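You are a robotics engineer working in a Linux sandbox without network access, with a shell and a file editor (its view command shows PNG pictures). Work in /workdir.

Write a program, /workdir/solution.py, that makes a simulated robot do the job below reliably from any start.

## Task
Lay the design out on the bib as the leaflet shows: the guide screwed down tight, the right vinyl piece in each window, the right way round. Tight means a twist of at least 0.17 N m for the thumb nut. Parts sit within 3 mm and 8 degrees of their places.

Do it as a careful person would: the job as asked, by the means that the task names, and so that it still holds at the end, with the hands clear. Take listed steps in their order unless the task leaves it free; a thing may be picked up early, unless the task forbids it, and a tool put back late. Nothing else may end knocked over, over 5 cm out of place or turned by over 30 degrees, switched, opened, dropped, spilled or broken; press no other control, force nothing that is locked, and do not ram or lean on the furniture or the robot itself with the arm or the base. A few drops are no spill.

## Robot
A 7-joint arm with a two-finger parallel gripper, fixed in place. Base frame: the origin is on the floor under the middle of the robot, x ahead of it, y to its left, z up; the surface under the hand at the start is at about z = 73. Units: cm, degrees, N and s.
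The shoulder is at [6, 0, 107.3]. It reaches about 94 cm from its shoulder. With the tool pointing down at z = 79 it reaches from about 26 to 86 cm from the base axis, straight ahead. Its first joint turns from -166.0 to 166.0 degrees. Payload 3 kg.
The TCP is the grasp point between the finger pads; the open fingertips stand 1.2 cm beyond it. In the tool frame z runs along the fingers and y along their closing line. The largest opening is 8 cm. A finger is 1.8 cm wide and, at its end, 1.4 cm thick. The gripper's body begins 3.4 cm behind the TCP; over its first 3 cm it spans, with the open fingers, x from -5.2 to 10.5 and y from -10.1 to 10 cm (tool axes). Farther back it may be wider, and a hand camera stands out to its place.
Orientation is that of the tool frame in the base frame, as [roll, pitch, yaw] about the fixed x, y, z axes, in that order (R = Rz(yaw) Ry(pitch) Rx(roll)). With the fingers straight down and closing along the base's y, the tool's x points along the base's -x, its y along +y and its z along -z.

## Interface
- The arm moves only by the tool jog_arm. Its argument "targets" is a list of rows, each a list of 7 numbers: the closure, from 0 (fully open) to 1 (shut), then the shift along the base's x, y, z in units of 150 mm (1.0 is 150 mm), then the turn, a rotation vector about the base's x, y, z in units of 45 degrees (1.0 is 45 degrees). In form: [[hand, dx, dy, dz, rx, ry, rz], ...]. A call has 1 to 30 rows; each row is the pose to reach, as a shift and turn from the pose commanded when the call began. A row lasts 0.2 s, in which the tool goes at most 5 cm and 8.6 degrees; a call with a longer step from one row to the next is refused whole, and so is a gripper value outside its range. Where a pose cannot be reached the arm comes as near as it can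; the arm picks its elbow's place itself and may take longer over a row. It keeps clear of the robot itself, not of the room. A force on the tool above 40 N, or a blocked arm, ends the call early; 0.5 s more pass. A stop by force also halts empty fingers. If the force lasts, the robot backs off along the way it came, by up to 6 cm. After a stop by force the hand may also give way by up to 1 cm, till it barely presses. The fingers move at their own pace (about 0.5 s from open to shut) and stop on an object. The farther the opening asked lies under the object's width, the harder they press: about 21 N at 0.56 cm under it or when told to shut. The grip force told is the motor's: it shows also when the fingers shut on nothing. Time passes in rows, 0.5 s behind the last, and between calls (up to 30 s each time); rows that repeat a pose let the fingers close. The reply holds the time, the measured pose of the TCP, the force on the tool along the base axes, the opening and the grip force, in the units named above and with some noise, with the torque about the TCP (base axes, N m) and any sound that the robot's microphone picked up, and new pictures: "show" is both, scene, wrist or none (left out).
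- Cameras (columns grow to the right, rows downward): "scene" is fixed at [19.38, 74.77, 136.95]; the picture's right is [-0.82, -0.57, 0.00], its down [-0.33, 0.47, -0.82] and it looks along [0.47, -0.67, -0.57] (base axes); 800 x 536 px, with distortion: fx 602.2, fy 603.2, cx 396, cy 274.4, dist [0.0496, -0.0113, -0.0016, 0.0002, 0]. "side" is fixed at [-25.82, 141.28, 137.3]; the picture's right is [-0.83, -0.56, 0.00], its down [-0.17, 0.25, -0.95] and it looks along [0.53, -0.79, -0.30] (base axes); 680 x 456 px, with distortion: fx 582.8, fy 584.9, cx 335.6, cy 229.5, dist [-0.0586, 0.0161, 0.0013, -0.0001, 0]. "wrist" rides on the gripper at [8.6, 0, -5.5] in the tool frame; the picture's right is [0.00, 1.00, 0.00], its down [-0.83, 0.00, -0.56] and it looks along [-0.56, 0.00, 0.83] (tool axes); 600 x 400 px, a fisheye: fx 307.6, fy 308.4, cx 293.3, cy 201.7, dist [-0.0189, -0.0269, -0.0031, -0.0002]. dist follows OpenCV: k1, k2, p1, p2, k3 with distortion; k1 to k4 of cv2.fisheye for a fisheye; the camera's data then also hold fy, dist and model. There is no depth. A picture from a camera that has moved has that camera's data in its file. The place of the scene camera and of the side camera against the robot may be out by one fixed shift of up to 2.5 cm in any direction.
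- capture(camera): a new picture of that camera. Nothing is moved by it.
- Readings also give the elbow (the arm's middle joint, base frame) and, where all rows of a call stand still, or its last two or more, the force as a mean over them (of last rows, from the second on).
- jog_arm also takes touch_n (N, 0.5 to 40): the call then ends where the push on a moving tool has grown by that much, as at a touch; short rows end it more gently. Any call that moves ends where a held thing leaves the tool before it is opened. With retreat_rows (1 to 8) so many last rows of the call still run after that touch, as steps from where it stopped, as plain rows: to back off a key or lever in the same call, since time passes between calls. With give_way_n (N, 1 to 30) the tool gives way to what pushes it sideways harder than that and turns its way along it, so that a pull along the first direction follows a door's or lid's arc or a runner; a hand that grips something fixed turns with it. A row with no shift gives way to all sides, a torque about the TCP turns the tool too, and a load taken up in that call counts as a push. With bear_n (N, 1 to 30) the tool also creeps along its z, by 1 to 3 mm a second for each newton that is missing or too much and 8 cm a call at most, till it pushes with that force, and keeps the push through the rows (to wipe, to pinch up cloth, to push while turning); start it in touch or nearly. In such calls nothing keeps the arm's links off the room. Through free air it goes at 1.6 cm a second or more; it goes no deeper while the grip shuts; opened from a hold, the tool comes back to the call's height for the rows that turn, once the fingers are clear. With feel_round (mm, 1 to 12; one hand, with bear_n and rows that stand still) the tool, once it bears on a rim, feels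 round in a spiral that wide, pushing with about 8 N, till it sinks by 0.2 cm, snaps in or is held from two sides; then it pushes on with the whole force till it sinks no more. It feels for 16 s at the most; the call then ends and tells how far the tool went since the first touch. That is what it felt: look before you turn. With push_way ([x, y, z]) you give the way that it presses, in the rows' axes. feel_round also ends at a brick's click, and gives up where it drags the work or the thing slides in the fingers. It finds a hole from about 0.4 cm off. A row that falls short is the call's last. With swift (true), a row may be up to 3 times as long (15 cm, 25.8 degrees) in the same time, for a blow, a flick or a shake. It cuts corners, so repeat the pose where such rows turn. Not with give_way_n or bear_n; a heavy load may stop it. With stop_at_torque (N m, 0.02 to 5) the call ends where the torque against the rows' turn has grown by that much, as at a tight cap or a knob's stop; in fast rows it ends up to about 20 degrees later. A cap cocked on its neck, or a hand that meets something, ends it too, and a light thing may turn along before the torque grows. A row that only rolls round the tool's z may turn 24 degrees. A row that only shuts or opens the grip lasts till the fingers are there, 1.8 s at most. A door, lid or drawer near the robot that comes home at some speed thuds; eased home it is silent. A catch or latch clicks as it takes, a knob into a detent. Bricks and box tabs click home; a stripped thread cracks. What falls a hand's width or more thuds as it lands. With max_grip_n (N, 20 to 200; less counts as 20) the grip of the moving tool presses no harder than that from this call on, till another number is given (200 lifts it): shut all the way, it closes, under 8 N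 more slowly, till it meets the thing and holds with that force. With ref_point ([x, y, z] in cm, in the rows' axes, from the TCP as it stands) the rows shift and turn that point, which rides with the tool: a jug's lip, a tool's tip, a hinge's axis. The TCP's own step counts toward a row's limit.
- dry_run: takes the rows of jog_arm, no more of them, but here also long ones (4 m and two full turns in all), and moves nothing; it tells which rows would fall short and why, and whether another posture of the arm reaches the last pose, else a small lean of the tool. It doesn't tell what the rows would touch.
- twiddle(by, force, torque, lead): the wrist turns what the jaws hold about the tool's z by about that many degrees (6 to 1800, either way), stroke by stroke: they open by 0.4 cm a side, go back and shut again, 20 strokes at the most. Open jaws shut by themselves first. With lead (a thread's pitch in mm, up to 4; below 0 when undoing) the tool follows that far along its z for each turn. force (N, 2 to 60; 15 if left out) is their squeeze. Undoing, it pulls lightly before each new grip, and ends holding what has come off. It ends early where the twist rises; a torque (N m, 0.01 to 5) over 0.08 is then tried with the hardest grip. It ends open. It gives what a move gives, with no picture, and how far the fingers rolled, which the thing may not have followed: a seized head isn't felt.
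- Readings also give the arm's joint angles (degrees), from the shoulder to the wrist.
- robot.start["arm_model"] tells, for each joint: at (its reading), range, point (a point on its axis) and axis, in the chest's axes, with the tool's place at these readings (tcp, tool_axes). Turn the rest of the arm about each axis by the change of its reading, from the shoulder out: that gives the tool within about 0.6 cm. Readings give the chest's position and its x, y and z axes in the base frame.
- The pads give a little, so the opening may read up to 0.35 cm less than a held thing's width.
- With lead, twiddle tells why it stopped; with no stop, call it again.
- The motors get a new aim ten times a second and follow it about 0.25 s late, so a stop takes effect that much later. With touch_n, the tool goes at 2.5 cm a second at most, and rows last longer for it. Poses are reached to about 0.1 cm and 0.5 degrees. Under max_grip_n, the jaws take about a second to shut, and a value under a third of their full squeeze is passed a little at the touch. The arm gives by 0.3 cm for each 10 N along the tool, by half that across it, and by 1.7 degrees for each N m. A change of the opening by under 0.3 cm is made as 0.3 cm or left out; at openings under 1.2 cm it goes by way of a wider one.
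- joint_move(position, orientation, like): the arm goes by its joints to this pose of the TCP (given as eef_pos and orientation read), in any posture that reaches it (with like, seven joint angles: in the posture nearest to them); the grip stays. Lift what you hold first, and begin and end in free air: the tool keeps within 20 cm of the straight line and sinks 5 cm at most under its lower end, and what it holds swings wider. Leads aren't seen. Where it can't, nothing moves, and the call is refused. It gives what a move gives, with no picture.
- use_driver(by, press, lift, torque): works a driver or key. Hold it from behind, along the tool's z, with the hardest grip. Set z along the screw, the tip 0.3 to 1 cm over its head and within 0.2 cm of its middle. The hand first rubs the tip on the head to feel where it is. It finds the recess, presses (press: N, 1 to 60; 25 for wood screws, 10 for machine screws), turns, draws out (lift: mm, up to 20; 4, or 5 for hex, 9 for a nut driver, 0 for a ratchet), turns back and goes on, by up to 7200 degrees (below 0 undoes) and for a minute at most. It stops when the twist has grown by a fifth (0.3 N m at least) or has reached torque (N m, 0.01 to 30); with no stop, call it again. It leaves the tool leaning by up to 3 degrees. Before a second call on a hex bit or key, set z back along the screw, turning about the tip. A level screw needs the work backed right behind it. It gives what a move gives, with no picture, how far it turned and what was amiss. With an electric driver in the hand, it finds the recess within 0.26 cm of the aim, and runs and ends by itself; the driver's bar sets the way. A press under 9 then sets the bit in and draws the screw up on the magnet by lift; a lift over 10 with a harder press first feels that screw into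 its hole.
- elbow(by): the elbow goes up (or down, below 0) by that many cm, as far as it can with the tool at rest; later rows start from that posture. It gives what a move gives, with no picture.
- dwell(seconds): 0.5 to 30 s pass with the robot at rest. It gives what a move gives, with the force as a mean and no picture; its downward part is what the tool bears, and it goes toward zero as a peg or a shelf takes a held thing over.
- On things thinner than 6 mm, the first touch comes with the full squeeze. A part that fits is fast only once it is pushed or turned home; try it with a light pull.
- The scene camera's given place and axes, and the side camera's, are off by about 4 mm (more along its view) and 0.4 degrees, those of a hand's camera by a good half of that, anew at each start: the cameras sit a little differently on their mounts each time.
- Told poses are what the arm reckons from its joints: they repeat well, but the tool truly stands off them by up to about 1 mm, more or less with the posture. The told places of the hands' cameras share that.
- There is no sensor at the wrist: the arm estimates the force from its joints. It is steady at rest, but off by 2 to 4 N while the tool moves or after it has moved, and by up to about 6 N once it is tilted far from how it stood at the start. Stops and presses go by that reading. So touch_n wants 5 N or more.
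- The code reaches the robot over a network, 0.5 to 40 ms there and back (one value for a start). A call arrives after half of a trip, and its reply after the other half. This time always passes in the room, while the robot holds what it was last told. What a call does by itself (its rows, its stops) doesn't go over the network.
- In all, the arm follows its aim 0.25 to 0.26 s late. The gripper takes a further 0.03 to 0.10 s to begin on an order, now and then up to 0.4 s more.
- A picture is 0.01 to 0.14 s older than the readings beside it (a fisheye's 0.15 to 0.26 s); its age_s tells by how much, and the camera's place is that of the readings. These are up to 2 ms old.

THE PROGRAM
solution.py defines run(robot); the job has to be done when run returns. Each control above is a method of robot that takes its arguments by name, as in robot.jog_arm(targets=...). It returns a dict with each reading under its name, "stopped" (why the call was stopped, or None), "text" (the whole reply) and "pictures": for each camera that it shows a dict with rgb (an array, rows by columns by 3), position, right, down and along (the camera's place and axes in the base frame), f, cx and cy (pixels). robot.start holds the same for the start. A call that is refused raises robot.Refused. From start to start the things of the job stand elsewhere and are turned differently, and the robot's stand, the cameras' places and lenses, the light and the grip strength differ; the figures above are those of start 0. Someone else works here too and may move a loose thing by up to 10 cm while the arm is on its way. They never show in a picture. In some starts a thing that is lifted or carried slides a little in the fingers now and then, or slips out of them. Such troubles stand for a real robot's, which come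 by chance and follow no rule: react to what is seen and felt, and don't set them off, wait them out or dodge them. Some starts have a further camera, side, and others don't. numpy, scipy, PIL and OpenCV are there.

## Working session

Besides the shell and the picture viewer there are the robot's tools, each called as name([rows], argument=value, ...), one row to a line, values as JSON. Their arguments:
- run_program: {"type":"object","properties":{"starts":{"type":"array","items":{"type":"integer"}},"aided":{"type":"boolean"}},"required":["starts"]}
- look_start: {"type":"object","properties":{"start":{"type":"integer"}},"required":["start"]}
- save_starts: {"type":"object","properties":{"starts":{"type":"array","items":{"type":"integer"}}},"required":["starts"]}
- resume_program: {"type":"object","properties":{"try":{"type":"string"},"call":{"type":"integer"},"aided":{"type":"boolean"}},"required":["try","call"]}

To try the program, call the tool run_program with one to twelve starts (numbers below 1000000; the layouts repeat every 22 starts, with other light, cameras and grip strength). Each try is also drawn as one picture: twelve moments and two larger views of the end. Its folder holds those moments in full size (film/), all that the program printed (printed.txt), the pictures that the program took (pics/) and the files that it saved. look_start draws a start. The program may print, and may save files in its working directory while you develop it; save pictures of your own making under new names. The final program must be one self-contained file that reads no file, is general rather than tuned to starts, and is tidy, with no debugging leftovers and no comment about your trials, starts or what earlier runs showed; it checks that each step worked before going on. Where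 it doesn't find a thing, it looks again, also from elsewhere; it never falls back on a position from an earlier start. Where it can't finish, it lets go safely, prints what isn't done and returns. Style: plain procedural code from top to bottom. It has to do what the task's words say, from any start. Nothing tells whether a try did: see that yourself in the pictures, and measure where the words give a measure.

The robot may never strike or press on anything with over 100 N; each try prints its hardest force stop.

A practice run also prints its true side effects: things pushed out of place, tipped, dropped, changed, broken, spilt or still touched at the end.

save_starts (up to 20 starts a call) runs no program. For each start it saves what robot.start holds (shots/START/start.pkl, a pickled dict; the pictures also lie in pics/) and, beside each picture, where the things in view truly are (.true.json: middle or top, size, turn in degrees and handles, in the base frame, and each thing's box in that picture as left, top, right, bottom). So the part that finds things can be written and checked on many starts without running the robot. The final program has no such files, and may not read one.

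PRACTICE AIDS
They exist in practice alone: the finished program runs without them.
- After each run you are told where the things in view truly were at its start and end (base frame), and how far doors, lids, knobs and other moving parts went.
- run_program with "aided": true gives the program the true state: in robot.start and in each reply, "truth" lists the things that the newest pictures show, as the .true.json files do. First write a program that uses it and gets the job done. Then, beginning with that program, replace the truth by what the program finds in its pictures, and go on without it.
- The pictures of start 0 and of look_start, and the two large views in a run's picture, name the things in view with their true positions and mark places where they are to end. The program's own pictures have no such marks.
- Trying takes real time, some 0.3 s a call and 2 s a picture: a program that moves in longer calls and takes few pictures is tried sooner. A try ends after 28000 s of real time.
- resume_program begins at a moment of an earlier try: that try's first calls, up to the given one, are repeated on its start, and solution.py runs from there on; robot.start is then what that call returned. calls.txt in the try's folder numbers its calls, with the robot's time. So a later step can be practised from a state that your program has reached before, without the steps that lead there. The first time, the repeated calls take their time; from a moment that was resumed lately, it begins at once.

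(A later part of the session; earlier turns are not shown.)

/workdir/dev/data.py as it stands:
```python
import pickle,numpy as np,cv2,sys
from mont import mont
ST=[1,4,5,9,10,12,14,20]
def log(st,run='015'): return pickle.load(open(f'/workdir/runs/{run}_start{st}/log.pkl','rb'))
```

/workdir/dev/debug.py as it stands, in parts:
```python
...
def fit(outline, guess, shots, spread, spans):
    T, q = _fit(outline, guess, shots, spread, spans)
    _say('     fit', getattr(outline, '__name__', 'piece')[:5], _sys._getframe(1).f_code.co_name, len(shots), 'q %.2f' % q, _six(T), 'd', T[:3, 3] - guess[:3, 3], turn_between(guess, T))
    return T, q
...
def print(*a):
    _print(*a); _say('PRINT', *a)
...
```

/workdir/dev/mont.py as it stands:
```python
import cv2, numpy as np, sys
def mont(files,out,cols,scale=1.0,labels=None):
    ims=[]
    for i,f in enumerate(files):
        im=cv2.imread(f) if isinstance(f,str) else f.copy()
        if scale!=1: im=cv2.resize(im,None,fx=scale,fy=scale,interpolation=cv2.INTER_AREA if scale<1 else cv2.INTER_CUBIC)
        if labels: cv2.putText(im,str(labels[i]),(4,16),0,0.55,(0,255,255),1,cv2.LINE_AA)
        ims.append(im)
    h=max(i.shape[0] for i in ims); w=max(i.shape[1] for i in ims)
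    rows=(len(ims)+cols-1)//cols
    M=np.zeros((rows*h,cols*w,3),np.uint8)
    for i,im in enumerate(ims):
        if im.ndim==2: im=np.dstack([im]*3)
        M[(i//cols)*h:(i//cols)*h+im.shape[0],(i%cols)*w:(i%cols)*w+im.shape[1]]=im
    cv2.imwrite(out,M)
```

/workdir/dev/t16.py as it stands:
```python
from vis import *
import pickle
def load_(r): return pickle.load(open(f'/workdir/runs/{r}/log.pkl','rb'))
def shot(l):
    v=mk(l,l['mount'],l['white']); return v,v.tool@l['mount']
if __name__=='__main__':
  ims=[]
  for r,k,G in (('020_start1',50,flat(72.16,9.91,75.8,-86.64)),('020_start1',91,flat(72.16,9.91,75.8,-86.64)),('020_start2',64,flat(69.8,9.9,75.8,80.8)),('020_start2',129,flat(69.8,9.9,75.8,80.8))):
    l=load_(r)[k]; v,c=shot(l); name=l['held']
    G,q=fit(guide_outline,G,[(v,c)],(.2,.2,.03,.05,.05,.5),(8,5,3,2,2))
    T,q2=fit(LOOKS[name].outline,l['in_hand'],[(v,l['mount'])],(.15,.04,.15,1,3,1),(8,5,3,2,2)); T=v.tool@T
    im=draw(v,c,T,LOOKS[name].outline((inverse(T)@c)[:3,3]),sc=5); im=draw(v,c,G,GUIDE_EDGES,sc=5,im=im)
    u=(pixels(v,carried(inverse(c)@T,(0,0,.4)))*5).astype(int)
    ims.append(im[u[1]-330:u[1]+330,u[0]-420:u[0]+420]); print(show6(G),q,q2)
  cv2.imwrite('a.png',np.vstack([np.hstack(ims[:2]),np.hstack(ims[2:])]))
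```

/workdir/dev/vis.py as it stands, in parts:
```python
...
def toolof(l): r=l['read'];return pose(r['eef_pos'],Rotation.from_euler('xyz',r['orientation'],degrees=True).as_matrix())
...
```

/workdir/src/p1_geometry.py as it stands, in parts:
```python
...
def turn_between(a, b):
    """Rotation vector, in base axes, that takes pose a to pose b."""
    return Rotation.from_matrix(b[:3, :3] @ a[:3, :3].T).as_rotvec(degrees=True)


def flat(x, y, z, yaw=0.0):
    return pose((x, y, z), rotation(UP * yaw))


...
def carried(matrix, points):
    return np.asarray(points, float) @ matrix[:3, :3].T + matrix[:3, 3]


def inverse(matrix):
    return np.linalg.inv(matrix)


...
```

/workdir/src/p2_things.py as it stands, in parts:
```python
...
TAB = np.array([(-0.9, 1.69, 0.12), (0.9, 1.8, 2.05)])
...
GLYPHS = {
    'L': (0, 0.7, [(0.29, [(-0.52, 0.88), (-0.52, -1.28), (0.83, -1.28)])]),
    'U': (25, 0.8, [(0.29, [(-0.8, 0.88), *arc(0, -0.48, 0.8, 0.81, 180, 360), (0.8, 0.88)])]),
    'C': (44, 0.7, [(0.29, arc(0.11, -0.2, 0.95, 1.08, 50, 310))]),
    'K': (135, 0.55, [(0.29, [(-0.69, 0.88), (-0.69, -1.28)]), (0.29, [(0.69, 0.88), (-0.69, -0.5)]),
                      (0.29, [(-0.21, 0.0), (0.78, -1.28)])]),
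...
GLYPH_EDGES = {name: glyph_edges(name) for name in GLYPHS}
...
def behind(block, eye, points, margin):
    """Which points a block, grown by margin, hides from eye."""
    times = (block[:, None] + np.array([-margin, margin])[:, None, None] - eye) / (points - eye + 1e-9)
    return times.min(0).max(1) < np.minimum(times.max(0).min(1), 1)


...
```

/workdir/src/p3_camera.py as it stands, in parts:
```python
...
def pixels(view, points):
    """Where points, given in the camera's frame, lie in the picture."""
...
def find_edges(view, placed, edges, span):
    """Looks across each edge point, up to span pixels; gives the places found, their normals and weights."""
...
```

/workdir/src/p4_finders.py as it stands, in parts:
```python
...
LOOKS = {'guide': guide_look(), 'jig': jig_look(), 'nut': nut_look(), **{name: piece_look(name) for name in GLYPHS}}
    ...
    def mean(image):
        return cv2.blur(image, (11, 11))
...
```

```bash
cd /workdir && cat dev/vis.py dev/t21.py dev/pics.py
```

```text
import sys,glob
sys.path.insert(0,'/workdir/dev')
from data import *
for f in sorted(glob.glob('/workdir/src/p[1-4]_*.py')): exec(compile(open(f).read(),f,'exec'))
np.set_printoptions(suppress=True,linewidth=180,precision=3)
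a_=np.radians(34.2)
M0=pose([8.56,0,-5.56],np.array([[0,1,0],[-np.cos(a_),0,-np.sin(a_)],[-np.sin(a_),0,np.cos(a_)]]).T)
def toolof(l): r=l['read'];return pose(r['eef_pos'],Rotation.from_euler('xyz',r['orientation'],degrees=True).as_matrix())
def mk(l,mount=M0,white=np.ones(3,np.float32)): return make_view(l['pic'],toolof(l),l['read']['grip_width'],mount,white)
def tp(t): return flat(*t['centre'][:2],t['foot_top_z'][0],t['yaw'])
def draw(view,cam,T,edges,sc=2,im=None):
    if im is None:
        im=np.clip(view.rgb[...,::-1]*(1.3*(.6+.4*view.sight[...,None])),0,255).astype(np.uint8); im=cv2.resize(im,None,fx=sc,fy=sc,interpolation=cv2.INTER_CUBIC)
    for u in pixels(view,carried(inverse(cam)@T,edges[:,0])): cv2.circle(im,tuple(np.rint(((u+.5)*sc-.5)*8).astype(int)),8,(0,0,255),-1,cv2.LINE_AA,3)
    return im
def show6(T): return np.r_[T[:3,3],Rotation.from_matrix(T[:3,:3]).as_euler('xyz',degrees=True)].round(2)
from vis import *
import json
for f in sorted(glob.glob('/workdir/src/p[56]_*.py')): exec(compile(open(f).read(),f,'exec'))
LY={0:-28,1:-23,2:-23,3:-28,4:-13,5:-33,6:-23,7:-23,8:-23,9:-28,10:-23,11:-18,12:-33,13:-28,14:-28,15:-23,16:-18,17:-23,18:-33,19:-28,20:-33,21:-13}
def things(s):
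    T={}
    for c in ('scene','side','wrist'):
        try: d=json.load(open(f'/workdir/shots/{s}/pics/000_{c}.true.json'))
        except: continue
        for t in d['things']: T[(t['name'],tuple(t['centre']))]=t
    return list(T.values())
if __name__=='__main__':
  for s in range(22):
    T=things(s)
    g=[t for t in T if 'placement' in t['name']]; j=[t for t in T if 'jig' in t['name']]
    if not g or not j: print(s,'missing'); continue
    G=shifted(tp(g[0]),UP*.4); J=tp(j[0])
    job=SimpleNamespace(leaflet=pose((86.9,LY[s]+32.5,DESK),LEAFLET_TURN),jig=J,guide=G,held=None)
    turn,pitch=plan_grasp(job,'guide',G,J@SEAT,None)
    print(s,show6(G)[[0,1,5]],show6(J)[[0,1,5]],turn,pitch,round(strain(job,grasp_pose('guide',G,turn,pitch)),1),round(strain(job,grasp_pose('guide',J@SEAT,turn,pitch)),1))
import sys,pickle,cv2,numpy as np
sys.path.insert(0,'/workdir/dev')
from mont import mont
L=pickle.load(open(f'/workdir/runs/{sys.argv[1]}/log.pkl','rb'))
ks=[int(a) for a in sys.argv[2:]]
mont([L[k]['pic']['rgb'][...,::-1] for k in ks],'/workdir/dev/a.png',min(3,len(ks)),1 if len(ks)>2 else 1.5,[f"{k} {L[k]['tag']}" for k in ks])
```

```bash
cd /workdir/dev && cat > t22.py <<'EOF'
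from t16 import *
def seqs(r):
    L=load_(r); out=[]
    for k,l in enumerate(L):
        if l['held'] and l['truth']:
            n=l['held']; T=toolof(l); P=T@l['in_hand']
            mid={'guide':(0,.1,1.16),'nut':(0,0,.68)}.get(n,(0,0,1.025))
            key={'guide':'placement','nut':'nut'}.get(n,'vinyl')
            c=[x for x in l['truth'] if key in x['name']]
            if not c: continue
            t=min(c,key=lambda x:np.linalg.norm(np.array(x['centre'])-carried(P,mid)))
            row=(k,n,l,carried(inverse(T),t['centre']),carried(l['in_hand'],mid),t)
            if 'pick_up' in l['tag'] or not out: out.append([])
            out[-1].append(row)
    return out
if __name__=='__main__':
  for r in sorted(glob.glob('/workdir/runs/03[23]_*')):
    r=r.split('/')[-1]
    for s in seqs(r):
        C=np.array([x[3] for x in s])
        print(r[-3:],s[0][0],s[0][1][:4],len(s),'first true-prior',(s[0][3]-s[0][4]).round(2),'range',(C.max(0)-C.min(0)).round(2),'tilt',[x[5].get('tilt') for x in s][:6], '<<<<' if (C.max(0)-C.min(0)).max()>.12 else '')
EOF
python t22.py; python -c "
from t16 import *
L=load_('033_start110'); print([x for x in L[56]['truth']][:6])"
```

```text
t10 22 guid 4 first true-prior [-0.01  0.02  0.04] range [0.04 0.06 0.1 ] tilt [0, 0, 0, 0] 
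t10 32 nut 3 first true-prior [ 0.06 -0.05  0.02] range [0.07 0.12 0.04] tilt [0, 2, 0] <<<<
t10 44 nut 5 first true-prior [-0.01  0.01  0.04] range [0.09 0.1  0.1 ] tilt [0, 3, 1, 2, 3] 
t10 56 L 3 first true-prior [0.01 0.01 0.15] range [0.02 0.08 0.04] tilt [0, 0, 0] 
t10 65 U 3 first true-prior [-0.07  0.05  0.05] range [0.1  0.03 0.05] tilt [0, 0, 0] 
t10 74 C 3 first true-prior [-0.06  0.02  0.09] range [0.05 0.04 0.07] tilt [0, 1, 0] 
t10 83 K 3 first true-prior [-0.02  0.03  0.14] range [0.1  0.05 0.05] tilt [0, 1, 0] 
t10 92 Y 3 first true-prior [-0.01 -0.05  0.04] range [0.06 0.1  0.04] tilt [0, 1, 1] 
t10 101 flow 3 first true-prior [0.07 0.02 0.07] range [0.1  0.05 0.05] tilt [0, 1, 1] 
t10 110 hear 4 first true-prior [-0.12  0.01  0.11] range [0.11 0.05 0.07] tilt [0, 0, 2, 0] 
t10 120 diam 3 first true-prior [-0.04  0.01  0.07] range [0.07 0.08 0.06] tilt [0, 0, 1] 
t15 22 guid 4 first true-prior [ 0.05 -0.13 -0.07] range [0.05 0.14 0.07] tilt [0, 0, 0, 0] <<<<
t15 32 nut 3 first true-prior [-0.08  0.02 -0.09] range [0.05 0.02 0.08] tilt [0, 1, 1] 
t15 44 nut 3 first true-prior [ 0.01  0.06 -0.04] range [0.06 0.03 0.07] tilt [0, 3, 1] 
t15 54 L 3 first true-prior [-0.05  0.01 -0.06] range [0.04 0.07 0.08] tilt [0, 1, 1] 
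t15 63 U 3 first true-prior [ 0.09 -0.08 -0.26] range [0.06 0.07 0.05] tilt [0, 1, 0] 
t15 72 C 3 first true-prior [-0.08 -0.07 -0.05] range [0.05 0.04 0.05] tilt [0, 1, 1] 
t15 81 K 3 first true-prior [ 0.01 -0.05 -0.1 ] range [0.05 0.03 0.04] tilt [1, 1, 1] 
t15 90 Y 3 first true-prior [ 0.04  0.05 -0.09] range [0.18 0.12 0.04] tilt [1, 1, 1] <<<<
t15 99 flow 3 first true-prior [-0.01  0.12  0.03] range [0.05 0.12 0.06] tilt [0, 1, 1] 
t15 108 hear 4 first true-prior [ 0.05  0.01 -0.14] range [0.02 0.09 0.05] tilt [1, 0, 0, 0] 
t15 118 diam 3 first true-prior [ 0.01  0.08 -0.08] range [0.11 0.14 0.09] tilt [0, 1, 1] <<<<
rt9 22 guid 4 first true-prior [-0.1  -0.    0.02] range [0.09 0.03 0.08] tilt [0, 0, 0, 0] 
rt9 32 nut 3 first true-prior [-0.04  0.02  0.03] range [0.08 0.04 0.09] tilt [0, 1, 1] 
rt9 44 nut 3 first true-prior [ 0.03 -0.01  0.12] range [0.07 0.05 0.07] tilt [0, 1, 0] 
rt9 54 L 3 first true-prior [-0.01  0.02  0.13] range [0.03 0.06 0.02] tilt [0, 1, 1] 
rt9 63 U 3 first true-prior [-0.05 -0.01  0.09] range [0.06 0.02 0.03] tilt [0, 0, 0] 
rt9 72 C 3 first true-prior [-0.06  0.02  0.07] range [0.06 0.03 0.02] tilt [0, 0, 1] 
rt9 81 K 3 first true-prior [-0.1  -0.02  0.1 ] range [0.02 0.01 0.06] tilt [0, 0, 0] 
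rt9 90 Y 3 first true-prior [-0.01  0.01  0.14] range [0.06 0.05 0.04] tilt [0, 1, 2] 
rt9 99 flow 3 first true-prior [-0.05 -0.    0.11] range [0.1  0.01 0.03] tilt [1, 1, 1] 
rt9 108 hear 3 first true-prior [0.01 0.03 0.01] range [0.04 0.04 0.08] tilt [0, 0, 3] 
rt9 117 diam 3 first true-prior [-0.07  0.04  0.04] range [0.1  0.04 0.07] tilt [0, 1, 1] 
110 22 guid 4 first true-prior [ 0.06 -0.05  0.05] range [0.09 0.04 0.09] tilt [0, 0, 0, 0] 
110 32 nut 3 first true-prior [ 0.02 -0.06  0.  ] range [0.03 0.03 0.03] tilt [0, 2, 1] 
110 44 nut 3 first true-prior [ 0.   -0.09  0.05] range [0.04 0.08 0.05] tilt [0, 2, 1] 
110 54 L 9 first true-prior [-0.17  0.01  0.13] range [0.16 0.09 0.07] tilt [0, 2, 2, 3, 3, 4] <<<<
110 66 L 3 first true-prior [0.   0.03 0.01] range [0.13 0.1  0.04] tilt [0, 0, 0] <<<<
110 75 U 3 first true-prior [-0.04 -0.05  0.05] range [0.04 0.03 0.05] tilt [0, 0, 0] 
110 84 C 3 first true-prior [-0.02  0.03  0.09] range [0.03 0.1  0.05] tilt [0, 1, 1] 
110 93 K 3 first true-prior [-0.02 -0.02  0.08] range [0.07 0.01 0.02] tilt [0, 1, 0] 
110 102 Y 3 first true-prior [-0.08 -0.02  0.  ] range [0.12 0.02 0.05] tilt [0, 1, 1] <<<<
110 111 flow 3 first true-prior [ 0.03 -0.02  0.01] range [0.02 0.05 0.06] tilt [0, 0, 0] 
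110 120 hear 3 first true-prior [0.02 0.02 0.13] range [0.04 0.08 0.07] tilt [0, 2, 1] 
110 129 diam 3 first true-prior [-0.05 -0.03  0.07] range [0.03 0.03 0.05] tilt [0, 0, 0] 
111 22 guid 4 first true-prior [-0.07 -0.02  0.01] range [0.07 0.08 0.04] tilt [0, 0, 0, 0] 
111 32 nut 3 first true-prior [-0.    0.03 -0.04] range [0.02 0.06 0.07] tilt [0, 1, 1] 
111 44 nut 3 first true-prior [-0.01 -0.05  0.13] range [0.08 0.05 0.08] tilt [0, 0, 2] 
111 54 L 3 first true-prior [ 0.07 -0.04  0.07] range [0.13 0.04 0.09] tilt [0, 1, 1] <<<<
111 63 U 3 first true-prior [-0.09 -0.04  0.1 ] range [0.07 0.05 0.06] tilt [0, 1, 1] 
111 72 C 3 first true-prior [-0.06 -0.02  0.06] range [0.04 0.05 0.09] tilt [0, 0, 1] 
111 81 K 3 first true-prior [ 0.02 -0.02  0.08] range [0.02 0.03 0.05] tilt [0, 1, 1] 
111 90 Y 3 first true-prior [-0.15 -0.02  0.13] range [0.08 0.01 0.06] tilt [0, 1, 1] 
111 99 flow 3 first true-prior [-0.03  0.01  0.01] range [0.03 0.06 0.07] tilt [0, 0, 0] 
111 108 hear 3 first true-prior [-0.08 -0.02  0.16] range [0.07 0.   0.01] tilt [0, 0, 2] 
111 117 diam 3 first true-prior [ 0.04  0.05 -0.03] range [0.06 0.07 0.07] tilt [0, 1, 1] 
114 22 guid 4 first true-prior [-0.   -0.02  0.12] range [0.16 0.13 0.05] tilt [0, 1, 0, 0] <<<<
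114 32 nut 3 first true-prior [ 0.05  0.1  -0.  ] range [0.02 0.12 0.09] tilt [0, 1, 1] <<<<
114 49 nut 3 first true-prior [-0.04  0.08  0.04] range [0.06 0.05 0.08] tilt [0, 1, 1] 
114 59 L 3 first true-prior [-0.15  0.07  0.11] range [0.05 0.04 0.05] tilt [0, 1, 1] 
114 68 U 3 first true-prior [-0.07  0.04  0.13] range [0.04 0.08 0.04] tilt [0, 1, 1] 
114 77 C 3 first true-prior [-0.13  0.04  0.1 ] range [0.05 0.13 0.04] tilt [0, 1, 1] <<<<
114 86 K 3 first true-prior [ 0.01  0.1  -0.  ] range [0.02 0.09 0.07] tilt [0, 0, 0] 
114 95 Y 3 first true-prior [-0.12 -0.01  0.14] range [0.07 0.04 0.09] tilt [0, 1, 2] 
114 104 flow 3 first true-prior [-0.02  0.09  0.09] range [0.03 0.18 0.09] tilt [0, 0, 0] <<<<
114 113 hear 3 first true-prior [-0.11 -0.03  0.05] range [0.05 0.04 0.07] tilt [0, 1, 1] 
114 122 diam 3 first true-prior [0.01 0.02 0.03] range [0.01 0.08 0.07] tilt [0, 0, 0] 
115 22 guid 4 first true-prior [-0.06 -0.    0.02] range [0.08 0.07 0.08] tilt [0, 0, 0, 1] 
115 36 nut 3 first true-prior [-0.09  0.03  0.22] range [0.02 0.06 0.1 ] tilt [0, 1, 1] 
115 49 nut 3 first true-prior [-0.  0.  0.] range [0.01 0.   0.11] tilt [0, 1, 0] 
115 59 L 3 first true-prior [ 0.05 -0.02  0.17] range [0.06 0.04 0.05] tilt [0, 1, 1] 
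115 68 U 3 first true-prior [-0.09 -0.05  0.04] range [0.07 0.02 0.08] tilt [0, 0, 0] 
115 77 C 3 first true-prior [0.07 0.02 0.08] range [0.04 0.06 0.06] tilt [0, 1, 1] 
115 86 K 3 first true-prior [ 0.01 -0.03  0.05] range [0.07 0.07 0.05] tilt [0, 1, 0] 
115 95 Y 4 first true-prior [-0.37 -0.    0.12] range [0.08 0.04 0.05] tilt [1, 1, 1, 2] 
115 102 Y 3 first true-prior [-0.   -0.03 -0.04] range [0.03 0.04 0.05] tilt [2, 1, 1] 
115 111 flow 3 first true-prior [-0.06 -0.08  0.05] range [0.02 0.08 0.04] tilt [0, 1, 0] 
115 120 hear 3 first true-prior [-0.03  0.03  0.1 ] range [0.04 0.08 0.04] tilt [0, 0, 1] 
115 129 diam 3 first true-prior [0.03 0.01 0.03] range [0.05 0.07 0.02] tilt [0, 0, 2] 
116 22 guid 4 first true-prior [-0.09 -0.08 -0.04] range [0.07 0.2  0.08] tilt [0, 0, 0, 0] <<<<
116 32 nut 3 first true-prior [-0.11  0.04 -0.01] range [0.06 0.05 0.  ] tilt [0, 1, 1] 
116 44 nut 3 first true-prior [-0.1   0.14  0.02] range [0.05 0.16 0.07] tilt [0, 1, 1] <<<<
116 54 L 4 first true-prior [-0.21 -0.05  0.01] range [0.04 0.14 0.07] tilt [0, 1, 1, 1] <<<<
116 66 L 4 first true-prior [-0.1   0.09 -0.06] range [0.01 0.07 0.11] tilt [8, 6, 6, 8] 
116 76 U 3 first true-prior [-0.03  0.11  0.12] range [0.13 0.02 0.01] tilt [0, 1, 1] <<<<
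116 85 C 3 first true-prior [-0.05  0.12 -0.01] range [0.08 0.22 0.05] tilt [0, 1, 1] <<<<
116 94 K 3 first true-prior [ 0.04  0.05 -0.01] range [0.15 0.07 0.09] tilt [0, 1, 0] <<<<
116 103 Y 3 first true-prior [-0.05  0.07  0.09] range [0.12 0.07 0.02] tilt [0, 1, 2] 
116 112 flow 3 first true-prior [-0.11  0.05 -0.07] range [0.11 0.06 0.06] tilt [0, 1, 1] 
116 121 hear 6 first true-prior [-0.09  0.11 -0.  ] range [0.13 0.24 0.05] tilt [0, 0, 2, 0, 0, 1] <<<<
116 133 diam 4 first true-prior [-0.09 -0.04 -0.03] range [0.16 0.09 0.1 ] tilt [0, 1, 2, 0] <<<<
117 22 guid 4 first true-prior [0.02 0.08 0.07] range [0.08 0.06 0.06] tilt [0, 1, 1, 1] 
117 32 nut 3 first true-prior [-0.07  0.11  0.  ] range [0.02 0.11 0.06] tilt [0, 1, 1] 
117 44 nut 3 first true-prior [ 0.05  0.06 -0.02] range [0.04 0.02 0.1 ] tilt [0, 2, 0] 
117 54 L 3 first true-prior [-0.01 -0.01  0.13] range [0.06 0.09 0.04] tilt [1, 1, 1] 
117 63 U 3 first true-prior [0.02 0.03 0.02] range [0.08 0.06 0.04] tilt [0, 0, 0] 
117 72 C 3 first true-prior [-0.12  0.04  0.13] range [0.04 0.03 0.05] tilt [0, 0, 1] 
117 81 K 4 first true-prior [0.08 0.02 0.05] range [0.16 0.09 0.07] tilt [0, 1, 1, 0] <<<<
117 91 Y 3 first true-prior [-0.15 -0.05  0.04] range [0.09 0.11 0.03] tilt [0, 2, 2] 
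117 100 flow 3 first true-prior [-0.1   0.06  0.08] range [0.03 0.17 0.07] tilt [0, 0, 0] <<<<
117 109 hear 3 first true-prior [-0.18  0.01  0.14] range [0.08 0.07 0.08] tilt [0, 0, 2] 
117 118 diam 3 first true-prior [-0.1   0.06  0.08] range [0.06 0.1  0.07] tilt [0, 1, 1] 
118 22 guid 4 first true-prior [-0.14 -0.15  0.09] range [0.25 0.17 0.06] tilt [0, 1, 1, 1] <<<<
118 32 nut 3 first true-prior [ 0.13 -0.1   0.01] range [0.02 0.03 0.1 ] tilt [0, 3, 0] 
118 44 nut 4 first true-prior [ 0.08 -0.1   0.08] range [0.07 0.07 0.07] tilt [0, 3, 0, 3] 
118 55 L 3 first true-prior [-0.   -0.1   0.25] range [0.07 0.09 0.04] tilt [0, 1, 1] 
118 64 U 3 first true-prior [-0.15 -0.06  0.25] range [0.14 0.01 0.03] tilt [0, 1, 0] <<<<
118 73 C 3 first true-prior [-0.04  0.07  0.32] range [0.04 0.1  0.12] tilt [0, 1, 1] 
118 82 K 3 first true-prior [0.01 0.09 0.13] range [0.04 0.12 0.1 ] tilt [0, 1, 1] <<<<
118 91 Y 3 first true-prior [0.08 0.13 0.01] range [0.12 0.14 0.03] tilt [0, 1, 1] <<<<
118 100 flow 3 first true-prior [-0.13 -0.06  0.03] range [0.23 0.06 0.06] tilt [0, 1, 0] <<<<
118 109 hear 3 first true-prior [ 0.07 -0.04  0.2 ] range [0.03 0.03 0.05] tilt [0, 0, 0] 
118 118 diam 3 first true-prior [ 0.13 -0.03  0.07] range [0.25 0.06 0.02] tilt [0, 1, 1] <<<<
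122 50 guid 4 first true-prior [-0.07  0.02 -0.  ] range [0.06 0.06 0.09] tilt [0, 0, 0, 1] 
122 60 nut 3 first true-prior [-0.01 -0.06  0.03] range [0.07 0.11 0.05] tilt [0, 2, 0] 
122 72 nut 3 first true-prior [-0.06 -0.01  0.09] range [0.08 0.05 0.05] tilt [0, 1, 1] 
122 82 L 3 first true-prior [-0.15 -0.01  0.  ] range [0.07 0.04 0.07] tilt [0, 1, 1] 
122 91 U 3 first true-prior [ 0.04 -0.    0.01] range [0.11 0.05 0.  ] tilt [0, 0, 0] 
122 101 C 3 first true-prior [-0.01 -0.01  0.05] range [0.03 0.03 0.06] tilt [0, 1, 1] 
122 110 K 3 first true-prior [-0.02 -0.05  0.08] range [0.12 0.1  0.03] tilt [0, 0, 0] <<<<
122 119 Y 3 first true-prior [-0.02 -0.   -0.03] range [0.1  0.04 0.02] tilt [0, 1, 2] 
123 22 guid 4 first true-prior [-0.03  0.01  0.08] range [0.08 0.04 0.03] tilt [0, 0, 0, 0] 
123 32 nut 3 first true-prior [-0.02  0.01  0.08] range [0.05 0.04 0.03] tilt [0, 1, 1] 
123 44 nut 3 first true-prior [ 0.02 -0.02  0.13] range [0.06 0.06 0.07] tilt [0, 1, 0] 
123 54 L 3 first true-prior [ 0.03 -0.03  0.16] range [0.09 0.09 0.03] tilt [0, 0, 0] 
123 65 U 3 first true-prior [-0.03  0.01  0.07] range [0.08 0.02 0.05] tilt [0, 0, 0] 
123 74 C 3 first true-prior [0.01 0.03 0.13] range [0.04 0.08 0.03] tilt [0, 0, 0] 
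123 83 K 3 first true-prior [-0.05 -0.06  0.08] range [0.04 0.06 0.02] tilt [0, 0, 0] 
123 92 Y 3 first true-prior [-0.02 -0.05  0.06] range [0.03 0.14 0.05] tilt [0, 1, 0] <<<<
123 101 flow 3 first true-prior [ 0.    0.02 -0.07] range [0.06 0.03 0.1 ] tilt [1, 0, 1] 
123 110 hear 3 first true-prior [-0.06 -0.03  0.1 ] range [0.04 0.07 0.04] tilt [0, 1, 2] 
123 119 diam 3 first true-prior [-0.15  0.02  0.2 ] range [0.05 0.04 0.08] tilt [0, 1, 1] 
128 22 guid 4 first true-prior [-0.03 -0.05  0.09] range [0.03 0.04 0.05] tilt [0, 0, 0, 0] 
128 32 nut 3 first true-prior [0.1  0.05 0.07] range [0.01 0.12 0.03] tilt [0, 1, 1] 
128 44 nut 3 first true-prior [ 0.13 -0.08 -0.03] range [0.03 0.08 0.07] tilt [0, 3, 1] 
128 54 L 3 first true-prior [-0.02 -0.09  0.2 ] range [0.04 0.04 0.05] tilt [0, 1, 1] 
128 63 U 3 first true-prior [ 0.05 -0.02  0.08] range [0.17 0.1  0.02] tilt [0, 0, 1] <<<<
128 72 C 4 first true-prior [ 0.09 -0.05  0.07] range [0.16 0.13 0.07] tilt [0, 0, 1, 0] <<<<
128 82 K 3 first true-prior [0.09 0.03 0.02] range [0.11 0.05 0.11] tilt [0, 0, 0] 
128 91 Y 3 first true-prior [-0.15  0.04  0.17] range [0.05 0.12 0.02] tilt [0, 0, 0] 
128 100 flow 3 first true-prior [-0.05 -0.12  0.11] range [0.03 0.09 0.01] tilt [0, 0, 0] 
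128 109 hear 3 first true-prior [-0.01 -0.14  0.03] range [0.04 0.05 0.02] tilt [0, 0, 2] 
128 118 diam 3 first true-prior [ 0.05 -0.03  0.08] range [0.13 0.05 0.03] tilt [0, 0, 0] <<<<
[{'name': 'pressing jig', 'centre': [67.8, 3.4, 75.0], 'size': [32.0, 22.0, 4.1], 'yaw': -91.0, 'tilt': 0, 'foot_top_z': [73.0, 77.1]}, {'name': 'vinyl letter', 'centre': [61.5, -17.6, 74.5], 'size': [3.0, 3.8, 2.0], 'yaw': 168.0, 'tilt': 0, 'foot_top_z': [73.5, 75.5]}, {'name': 'vinyl letter', 'centre': [42.0, -12.1, 74.0], 'size': [3.0, 3.8, 2.0], 'yaw': -134.0, 'tilt': 0, 'foot_top_z': [73.0, 75.0]}, {'name': 'vinyl heart motif', 'centre': [70.6, -19.9, 74.5], 'size': [3.0, 3.8, 2.0], 'yaw': -15.0, 'tilt': 0, 'foot_top_z': [73.5, 75.5]}, {'name': 'vinyl letter', 'centre': [82.1, -22.9, 74.5], 'size': [3.0, 3.8, 2.0], 'yaw': 95.0, 'tilt': 0, 'foot_top_z': [73.5, 75.5]}, {'name': 'vinyl letter', 'centre': [71.2, 10.6, 77.2], 'size': [3.0, 3.8, 2.0], 'yaw': -91.0, 'tilt': 2, 'foot_top_z': [76.1, 78.3]}]
```

```bash
cd /workdir && awk '/== lay_piece \(.Y/,/== lay_piece \(.flower/' runs/033_start115/trace.txt | cut -c1-220; cat runs/033_start115/printed.txt
```

```text
== lay_piece ('Y',) call 379 clock 1041.6
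  POSTURE joint_move [19.9, 13.1, -24.6, 123.7, 7.6, 44.9, -50.3]
#92 call 386 lay_piece>pick_up>find>spot>look_at [  74.23  -33.95   83.78 -179.7    -9.7   153.8 ] w 7.97 q3 -11.9
     fit piece measure 1 q 0.94 [ 82.42 -37.85  73.46  -0.81  -1.16  46.15] d [-0.29  0.17  0.16] [ 0.2  -1.41  6.14]
  RESEMBLES Y True
  PLAN Y (325, 18)
#93 call 390 lay_piece>pick_up [  80.72  -36.7    81.75 -179.6    18.   -168.9 ] w 1.95 q3 0.6
     fit piece measure 1 q 0.98 [ 82.5  -37.8   73.41  -0.78  -0.16  46.05] d [ 0.08  0.05 -0.05] [-0.7   0.72 -0.1 ]
     fit piece pick_up 2 q 0.93 [ 82.35 -37.81  73.54  -0.44  -0.55  46.06] d [-0.07  0.04  0.08] [-0.18  0.69 -0.08]
#94 call 393 lay_piece>pick_up [  80.68  -36.7    78.32 -179.6    18.   -168.9 ] w 1.95 q3 0.9
     fit piece measure 1 q 0.96 [ 82.55 -37.82  73.44  -0.89   0.4   45.87] d [ 0.2  -0.01 -0.11] [-1.    0.34 -0.19]
     fit piece pick_up 2 q 0.94 [ 82.4  -37.82  73.52  -0.58  -0.04  46.03] d [ 0.05 -0.01 -0.03] [-0.46  0.26 -0.03]
  creep DOWN  [0.05 0.01 0.02] [ 0.11 -0.08 -0.1 ] [1.7, 1.34, 0.47]
#95 call 398 lay_piece>pick_up>check_hold [  80.77  -36.62   77.27  179.9    18.1  -169.1 ] w 0.04 q3 1.3
     fit piece check_hold 1 q 1.00 [   0.11   -1.73    2.33  179.7   -20.   -179.84] d [-0.3   0.02  0.06] [0.22 1.79 0.19]
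  POSTURE elbow [-32.5, 0.8, 28.8, 156.3, 2.3, 42.9, -175.7]
#96 call 402 lay_piece>take_anew>check_hold [ 38.4   -1.64  84.2  179.8   20.    -9.9 ] w 0.04 q3 28.8
     fit piece check_hold 1 q 0.99 [   0.1    -1.73    2.33  179.63  -19.63 -179.63] d [-0. -0. -0.] [ 0.07 -0.37  0.19]
#97 call 405 lay_piece>take_anew>put>check_hold [ 34.37 -11.61  77.55 179.7   19.6   -9.4 ] w 0.04 q3 15.7
     fit piece check_hold 1 q 0.77 [   0.13   -1.73    2.31  179.95  -19.49 -179.77] d [ 0.03  0.01 -0.02] [-0.3  -0.14 -0.04]
     fit piece check_hold 1 q 0.77 [   0.13   -1.73    2.31  179.95  -19.49 -179.77] d [ 0.03  0.01 -0.02] [-0.3  -0.14 -0.04]
     fit piece check_hold 1 q 0.80 [   0.15   -1.72    2.31  179.8   -20.47 -179.77] d [-0.11  0.01 -0.01] [-0.17 -3.16 -0.07]
     fit piece check_hold 1 q 0.76 [   0.12   -1.73    2.32  179.95  -19.14 -179.68] d [ 0.18  0.01 -0.01] [-0.3   3.51  0.04]
     fit piece check_hold 1 q 0.73 [  0.21  -1.72   2.28 179.31 -22.58 179.66] d [-0.26  0.01 -0.  ] [ 0.23 -6.05 -0.85]
     fit piece check_hold 1 q 0.67 [   0.06   -1.73    2.36 -179.73  -16.99 -179.22] d [ 0.32 -0.    0.04] [-0.63  6.36  0.57]
     fit piece check_hold 1 q 0.41 [   0.67   -1.73    2.18  178.3   -36.39 -178.24] d [-0.07  0.01 -0.03] [0.96 0.78 0.63]
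     fit piece check_hold 1 q 0.48 [  -0.48   -1.73    2.25  179.88   -4.57 -179.8 ] d [ 0.07  0.01 -0.02] [-0.15  0.94 -0.14]
     fit piece check_hold 1 q 0.80 [   0.12   -1.73    2.34  179.63  -20.24 -179.61] d [ 0.01  0.   -0.29] [-0.01  0.61  0.02]
     fit piece check_hold 1 q 0.80 [   0.13   -1.73    2.33  179.73  -20.58 -179.8 ] d [-0.13  0.01 -0.29] [-0.11 -3.05 -0.14]
     fit piece check_hold 1 q 0.79 [   0.09   -1.73    2.35  179.75  -19.23 -179.52] d [ 0.16  0.   -0.29] [-0.12  3.6   0.15]
     fit piece check_hold 1 q 0.42 [   0.39   -1.74    2.42  178.88  -35.36 -178.19] d [-0.07 -0.01 -0.17] [0.45 6.74 1.05]
     fit piece check_hold 1 q 0.66 [  -0.01   -1.74    2.41 -179.82  -16.57 -178.93] d [ 0.26 -0.01 -0.21] [-0.55  5.93  0.82]
     fit piece check_hold 1 q 0.42 [   0.56   -1.73    2.29  178.41  -36.27 -178.31] d [-0.18 -0.   -0.23] [0.88 0.65 0.61]
     fit piece check_hold 1 q 0.61 [  -0.31   -1.76    2.68 -179.23  -14.18 -178.95] d [ 0.23 -0.03  0.1 ] [-1.16 10.54  0.85]
     fit piece check_hold 1 q 0.80 [   0.1    -1.73    2.36  179.52  -20.62 -179.65] d [-0.    0.   -0.57] [ 0.1   0.99 -0.06]
     fit piece check_hold 1 q 0.40 [   0.07   -1.77    2.74  178.53  -35.32 -177.69] d [-0.19 -0.04 -0.18] [ 0.66 11.71  1.4 ]
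     fit piece check_hold 1 q 0.72 [   0.03   -1.74    2.39  179.78  -18.25 -179.15] d [ 0.1  -0.01 -0.54] [-0.14  2.62  0.53]
     fit piece check_hold 1 q 0.42 [   0.22   -1.76    2.61  178.48  -35.63 -177.73] d [-0.25 -0.03 -0.28] [0.75 7.02 1.29]
     fit piece check_hold 1 q 0.61 [  -0.24   -1.76    2.62 -179.55  -15.37 -178.89] d [ 0.02 -0.03 -0.3 ] [-0.8   4.73  0.92]
     fit piece check_hold 1 q 0.41 [   0.53   -1.75    2.52 -178.28  -41.94  177.89] d [-0.21 -0.02 -0.29] [-1.64  6.33 -1.14]
     fit piece check_hold 1 q 0.63 [  -0.54   -1.78    2.88 -179.06  -13.1  -179.1 ] d [ 0.   -0.05  0.  ] [-1.3   9.45  0.73]
  creep   [-0.05 -0.   -0.03] [-0.28  0.13  0.27] [0.74, 2.04, 0.77]
#98 call 407 lay_piece>take_anew>put>check_hold [ 34.39 -11.6   76.03 179.3   20.7   -9.6 ] w 0.04 q3 14.0
     fit piece check_hold 1 q 0.94 [   0.11   -1.74    2.36  179.19  -20.86 -179.27] d [ 0.01 -0.01 -0.01] [0.31 0.24 0.26]
  creep   [0.05 0.06 0.06] [0.21 0.2  0.01] [-0.17, 2.72, 0.5]
  creep DOWN  [ 0.03 -0.07  0.01] [-0.02 -0.06 -0.01] [0.36, 2.81, 3.85]
#99 call 415 lay_piece>take_anew>pick_up>find>spot>look_at [  36.45  -10.81   83.4  -179.8   -10.1   160.5 ] w 7.99 q3 18.1
     fit piece measure 1 q 0.99 [ 33.97  -9.83  73.04   0.96  -0.54 170.32] d [ 0.09 -0.05 -0.26] [-0.86  0.7   0.33]
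  RESEMBLES Y True
  PLAN Y (180, 0)
#100 call 419 lay_piece>take_anew>pick_up [ 33.7  -11.55  81.1  179.9   -0.3  170.3 ] w 0.83 q3 21.6
     fit piece measure 1 q 0.93 [ 34.02  -9.8   72.97  -0.12  -0.59 170.5 ] d [ 0.04  0.03 -0.07] [ 1.08 -0.13  0.17]
     fit piece pick_up 2 q 0.96 [ 33.97  -9.82  73.04   0.8   -0.94 170.15] d [-0.    0.01  0.  ] [ 0.22  0.36 -0.18]
#101 call 422 lay_piece>take_anew>pick_up [  33.71  -11.52   77.57 -179.8     0.1   169.8 ] w 0.83 q3 -2.1
     fit piece measure 1 q 0.90 [ 33.96  -9.81  73.03   0.29   0.39 170.51] d [-0.01  0.01 -0.01] [ 0.29 -1.39  0.36]
     fit piece pick_up 2 q 0.90 [ 33.99  -9.81  73.     0.05   0.01 170.53] d [ 0.02  0.01 -0.05] [ 0.58 -1.06  0.37]
  creep DOWN  [ 0.01 -0.06 -0.08] [0.15 0.28 0.27] [1.27, 1.96, 0.15]
#102 call 427 lay_piece>take_anew>pick_up>check_hold [ 33.74 -11.6   76.51 179.9   -0.3  170.8 ] w 0.04 q3 -5.0
     fit piece check_hold 1 q 0.83 [ -0.02   1.78   1.94 178.43   0.09   0.09] d [-0.03  0.03 -0.04] [-1.67  0.39 -0.19]
  POSTURE elbow [-35.8, 25.7, 25.6, 132.5, -28.5, 25.8, -6.6]
#103 call 432 lay_piece>put>check_hold [  57.36   -6.72   79.78 -178.4     0.2  -160.  ] w 0.04 q3 12.0
     fit piece check_hold 1 q 0.97 [ -0.04   1.78   1.97 178.47  -0.07   0.09] d [-0.01 -0.    0.03] [ 0.04 -0.16  0.01]
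  creep   [0.01 0.01 0.04] [ 0.02 -0.28 -0.24] [0.07, 2.98, 0.46]
#104 call 434 lay_piece>put>check_hold [  57.35   -6.78   78.31 -178.4     0.2  -160.1 ] w 0.04 q3 10.9
     fit piece check_hold 1 q 1.00 [ -0.     1.77   1.95 178.29   0.21  -0.12] d [ 0.03 -0.   -0.02] [-0.18  0.28 -0.21]
     fit guide remeasure_guide 1 q 0.94 [  62.87   -0.9    75.81    0.      0.   -159.95] d [-0.02  0.    0.01] [-0.   -0.    0.01]
  creep   [ 0.02 -0.02  0.  ] [0.09 0.05 0.06] [0.22, 2.63, 0.42]
  creep DOWN  [ 0.    0.04 -0.01] [0.09 0.05 0.06] [-0.26, 2.08, -0.2]
#105 call 439 lay_piece [  57.33   -6.73   79.91 -178.4     0.2  -160.  ] w 0.69 q3 11.9
#106 call 443 lay_piece>inspect>look_at [  56.68   -2.53   83.32 -179.6    -4.2   -86.  ] w 7.98 q3 25.0
#107 call 445 lay_piece>inspect>look_at [  59.41   -5.56   83.3  -179.9    -4.1   174.3 ] w 7.98 q3 9.7
     fit guide remeasure_guide 2 q 0.95 [  62.88   -0.92   75.79   -0.05    0.03 -159.87] d [ 0.02 -0.01 -0.02] [ 0.06 -0.01  0.07]
     fit piece measure 3 q 0.90 [  56.78   -5.12   75.35    0.13    1.03 -160.33] d [-0.    0.06 -0.04] [ 0.23 -1.01 -0.46]
  LIES Y True
== lay_piece ('flower',) call 445 clock 1167.7
Mishap: the nut is no longer where it was.
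Done.
```

```bash
cd /workdir/dev && cat > t23.py <<'EOF'
from t16 import *
import re
def lying(r):
    L=load_(r); tr=open(f'/workdir/runs/{r}/trace.txt').read().split('\n'); name=None; out=[]
    for i,t in enumerate(tr):
        m=re.match(r"== lay_piece \('(\w+)'",t)
        if t.startswith('=='): name=m[1] if m else None
        if name and t.startswith('#') and 'check_hold' not in t and ('pick_up' in t):
            f=tr[i+1]
            if 'fit piece measure' not in f: continue
            if float(re.search(r'q (\S+)',f)[1])<.75: continue
            h=[float(x) for x in re.search(r'\[(.*?)\]',f)[1].split()]
            k=int(t[1:].split()[0]); out.append((r,k,name,shot(L[k]),flat(*h[:3],h[5])))
    return out
def held(r):
    return [(r,k,l['held'],(shot(l)[0],l['mount']),l['in_hand'],l) for k,l in enumerate(load_(r)) if l['held'] in GLYPHS]
RUNS=[r.split('/')[-1] for r in sorted(glob.glob('/workdir/runs/03[23]_*'))]
def resid(name,sh,T,edges):
    v,c=sh; placed=inverse(c)@T
    found,across,w,seen=find_edges(v,placed,edges,3)
    at=pixels(v,carried(placed,edges[:,0])); o=pixels(v,carried(placed,edges[:,0]+.01*edges[:,2]))
    k=((o-at)*across).sum(1)/.01
    vis_=~behind(TAB,inverse(placed)[:3,3],edges[:,0],.06)
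    return ((found-at)*across).sum(1)/np.maximum(k,1e-3), w*vis_*(k>8), k
if __name__=='__main__':
    S=[s for r in RUNS for s in lying(r)]
    ims=[]
    for name in GLYPHS:
        R=[];W=[];TL=[]
        for r,k,n,sh,T in S:
            if n!=name: continue
            T1,q=fit(LOOKS[n].outline,T,[sh],(.3,.3,.3,3,3,3),(3,2,2))
            T,q=fit(LOOKS[n].outline,T,[sh],(.3,.3,.3,.01,.01,3),(3,2,2))
            TL.append(np.r_[T[:3,:3].T@turn_between(T,T1),q])
            d,w,k_=resid(n,sh,T,GLYPH_EDGES[n]); R.append(d);W.append(w)
        R=np.array(R);W=np.array(W)
        med=np.array([np.median(R[W[:,j]>.5,j]) if (W[:,j]>.5).sum()>3 else 0 for j in range(R.shape[1])])
        print(name,len(R),'tilt bias',np.mean(TL,0).round(2),np.std(TL,0).round(2),'rms',np.sqrt((med**2).mean()).round(3),'mean',med.mean().round(3))
        im=np.full((400,400,3),255,np.uint8)
        for e,d in zip(GLYPH_EDGES[name],med):
            p=(e[0,:2]*(1,-1)*110+200); q_=((e[0,:2]+e[2,:2]*d*5)*(1,-1)*110+200)
            cv2.circle(im,tuple(p.astype(int)),2,(0,0,0),-1); cv2.line(im,tuple(p.astype(int)),tuple(q_.astype(int)),(0,0,255) if d>0 else (255,0,0),2)
        ims.append(im)
    cv2.imwrite('a.png',np.vstack([np.hstack(ims[:4]),np.hstack(ims[4:])]))
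EOF
time python t23.py
```

```text
L 45 tilt bias [ 0.73 -1.11 -0.12  0.9 ] [0.65 1.62 0.53 0.08] rms 0.016 mean -0.008
U 40 tilt bias [ 0.44 -0.24 -0.16  0.95] [0.5  0.56 0.25 0.03] rms 0.013 mean -0.007
C 39 tilt bias [ 0.51 -0.54 -0.06  0.95] [0.54 0.55 0.25 0.04] rms 0.009 mean -0.002
K 39 tilt bias [ 0.59 -0.12 -0.04  0.96] [0.48 0.53 0.24 0.04] rms 0.01 mean -0.002
Y 42 tilt bias [ 0.49 -0.11 -0.03  0.92] [0.61 0.5  0.26 0.04] rms 0.019 mean -0.007
flower 44 tilt bias [ 0.48 -0.11 -0.03  0.95] [0.6  0.76 0.17 0.04] rms 0.012 mean -0.007
heart 36 tilt bias [ 0.62 -0.11 -0.1   0.93] [0.38 0.77 0.19 0.05] rms 0.013 mean 0.001
diamond 36 tilt bias [ 0.51 -0.03  0.02  0.94] [0.41 0.61 0.26 0.04] rms 0.008 mean -0.003
real	0m7.271s
user	0m6.169s
sys	0m1.183s
```

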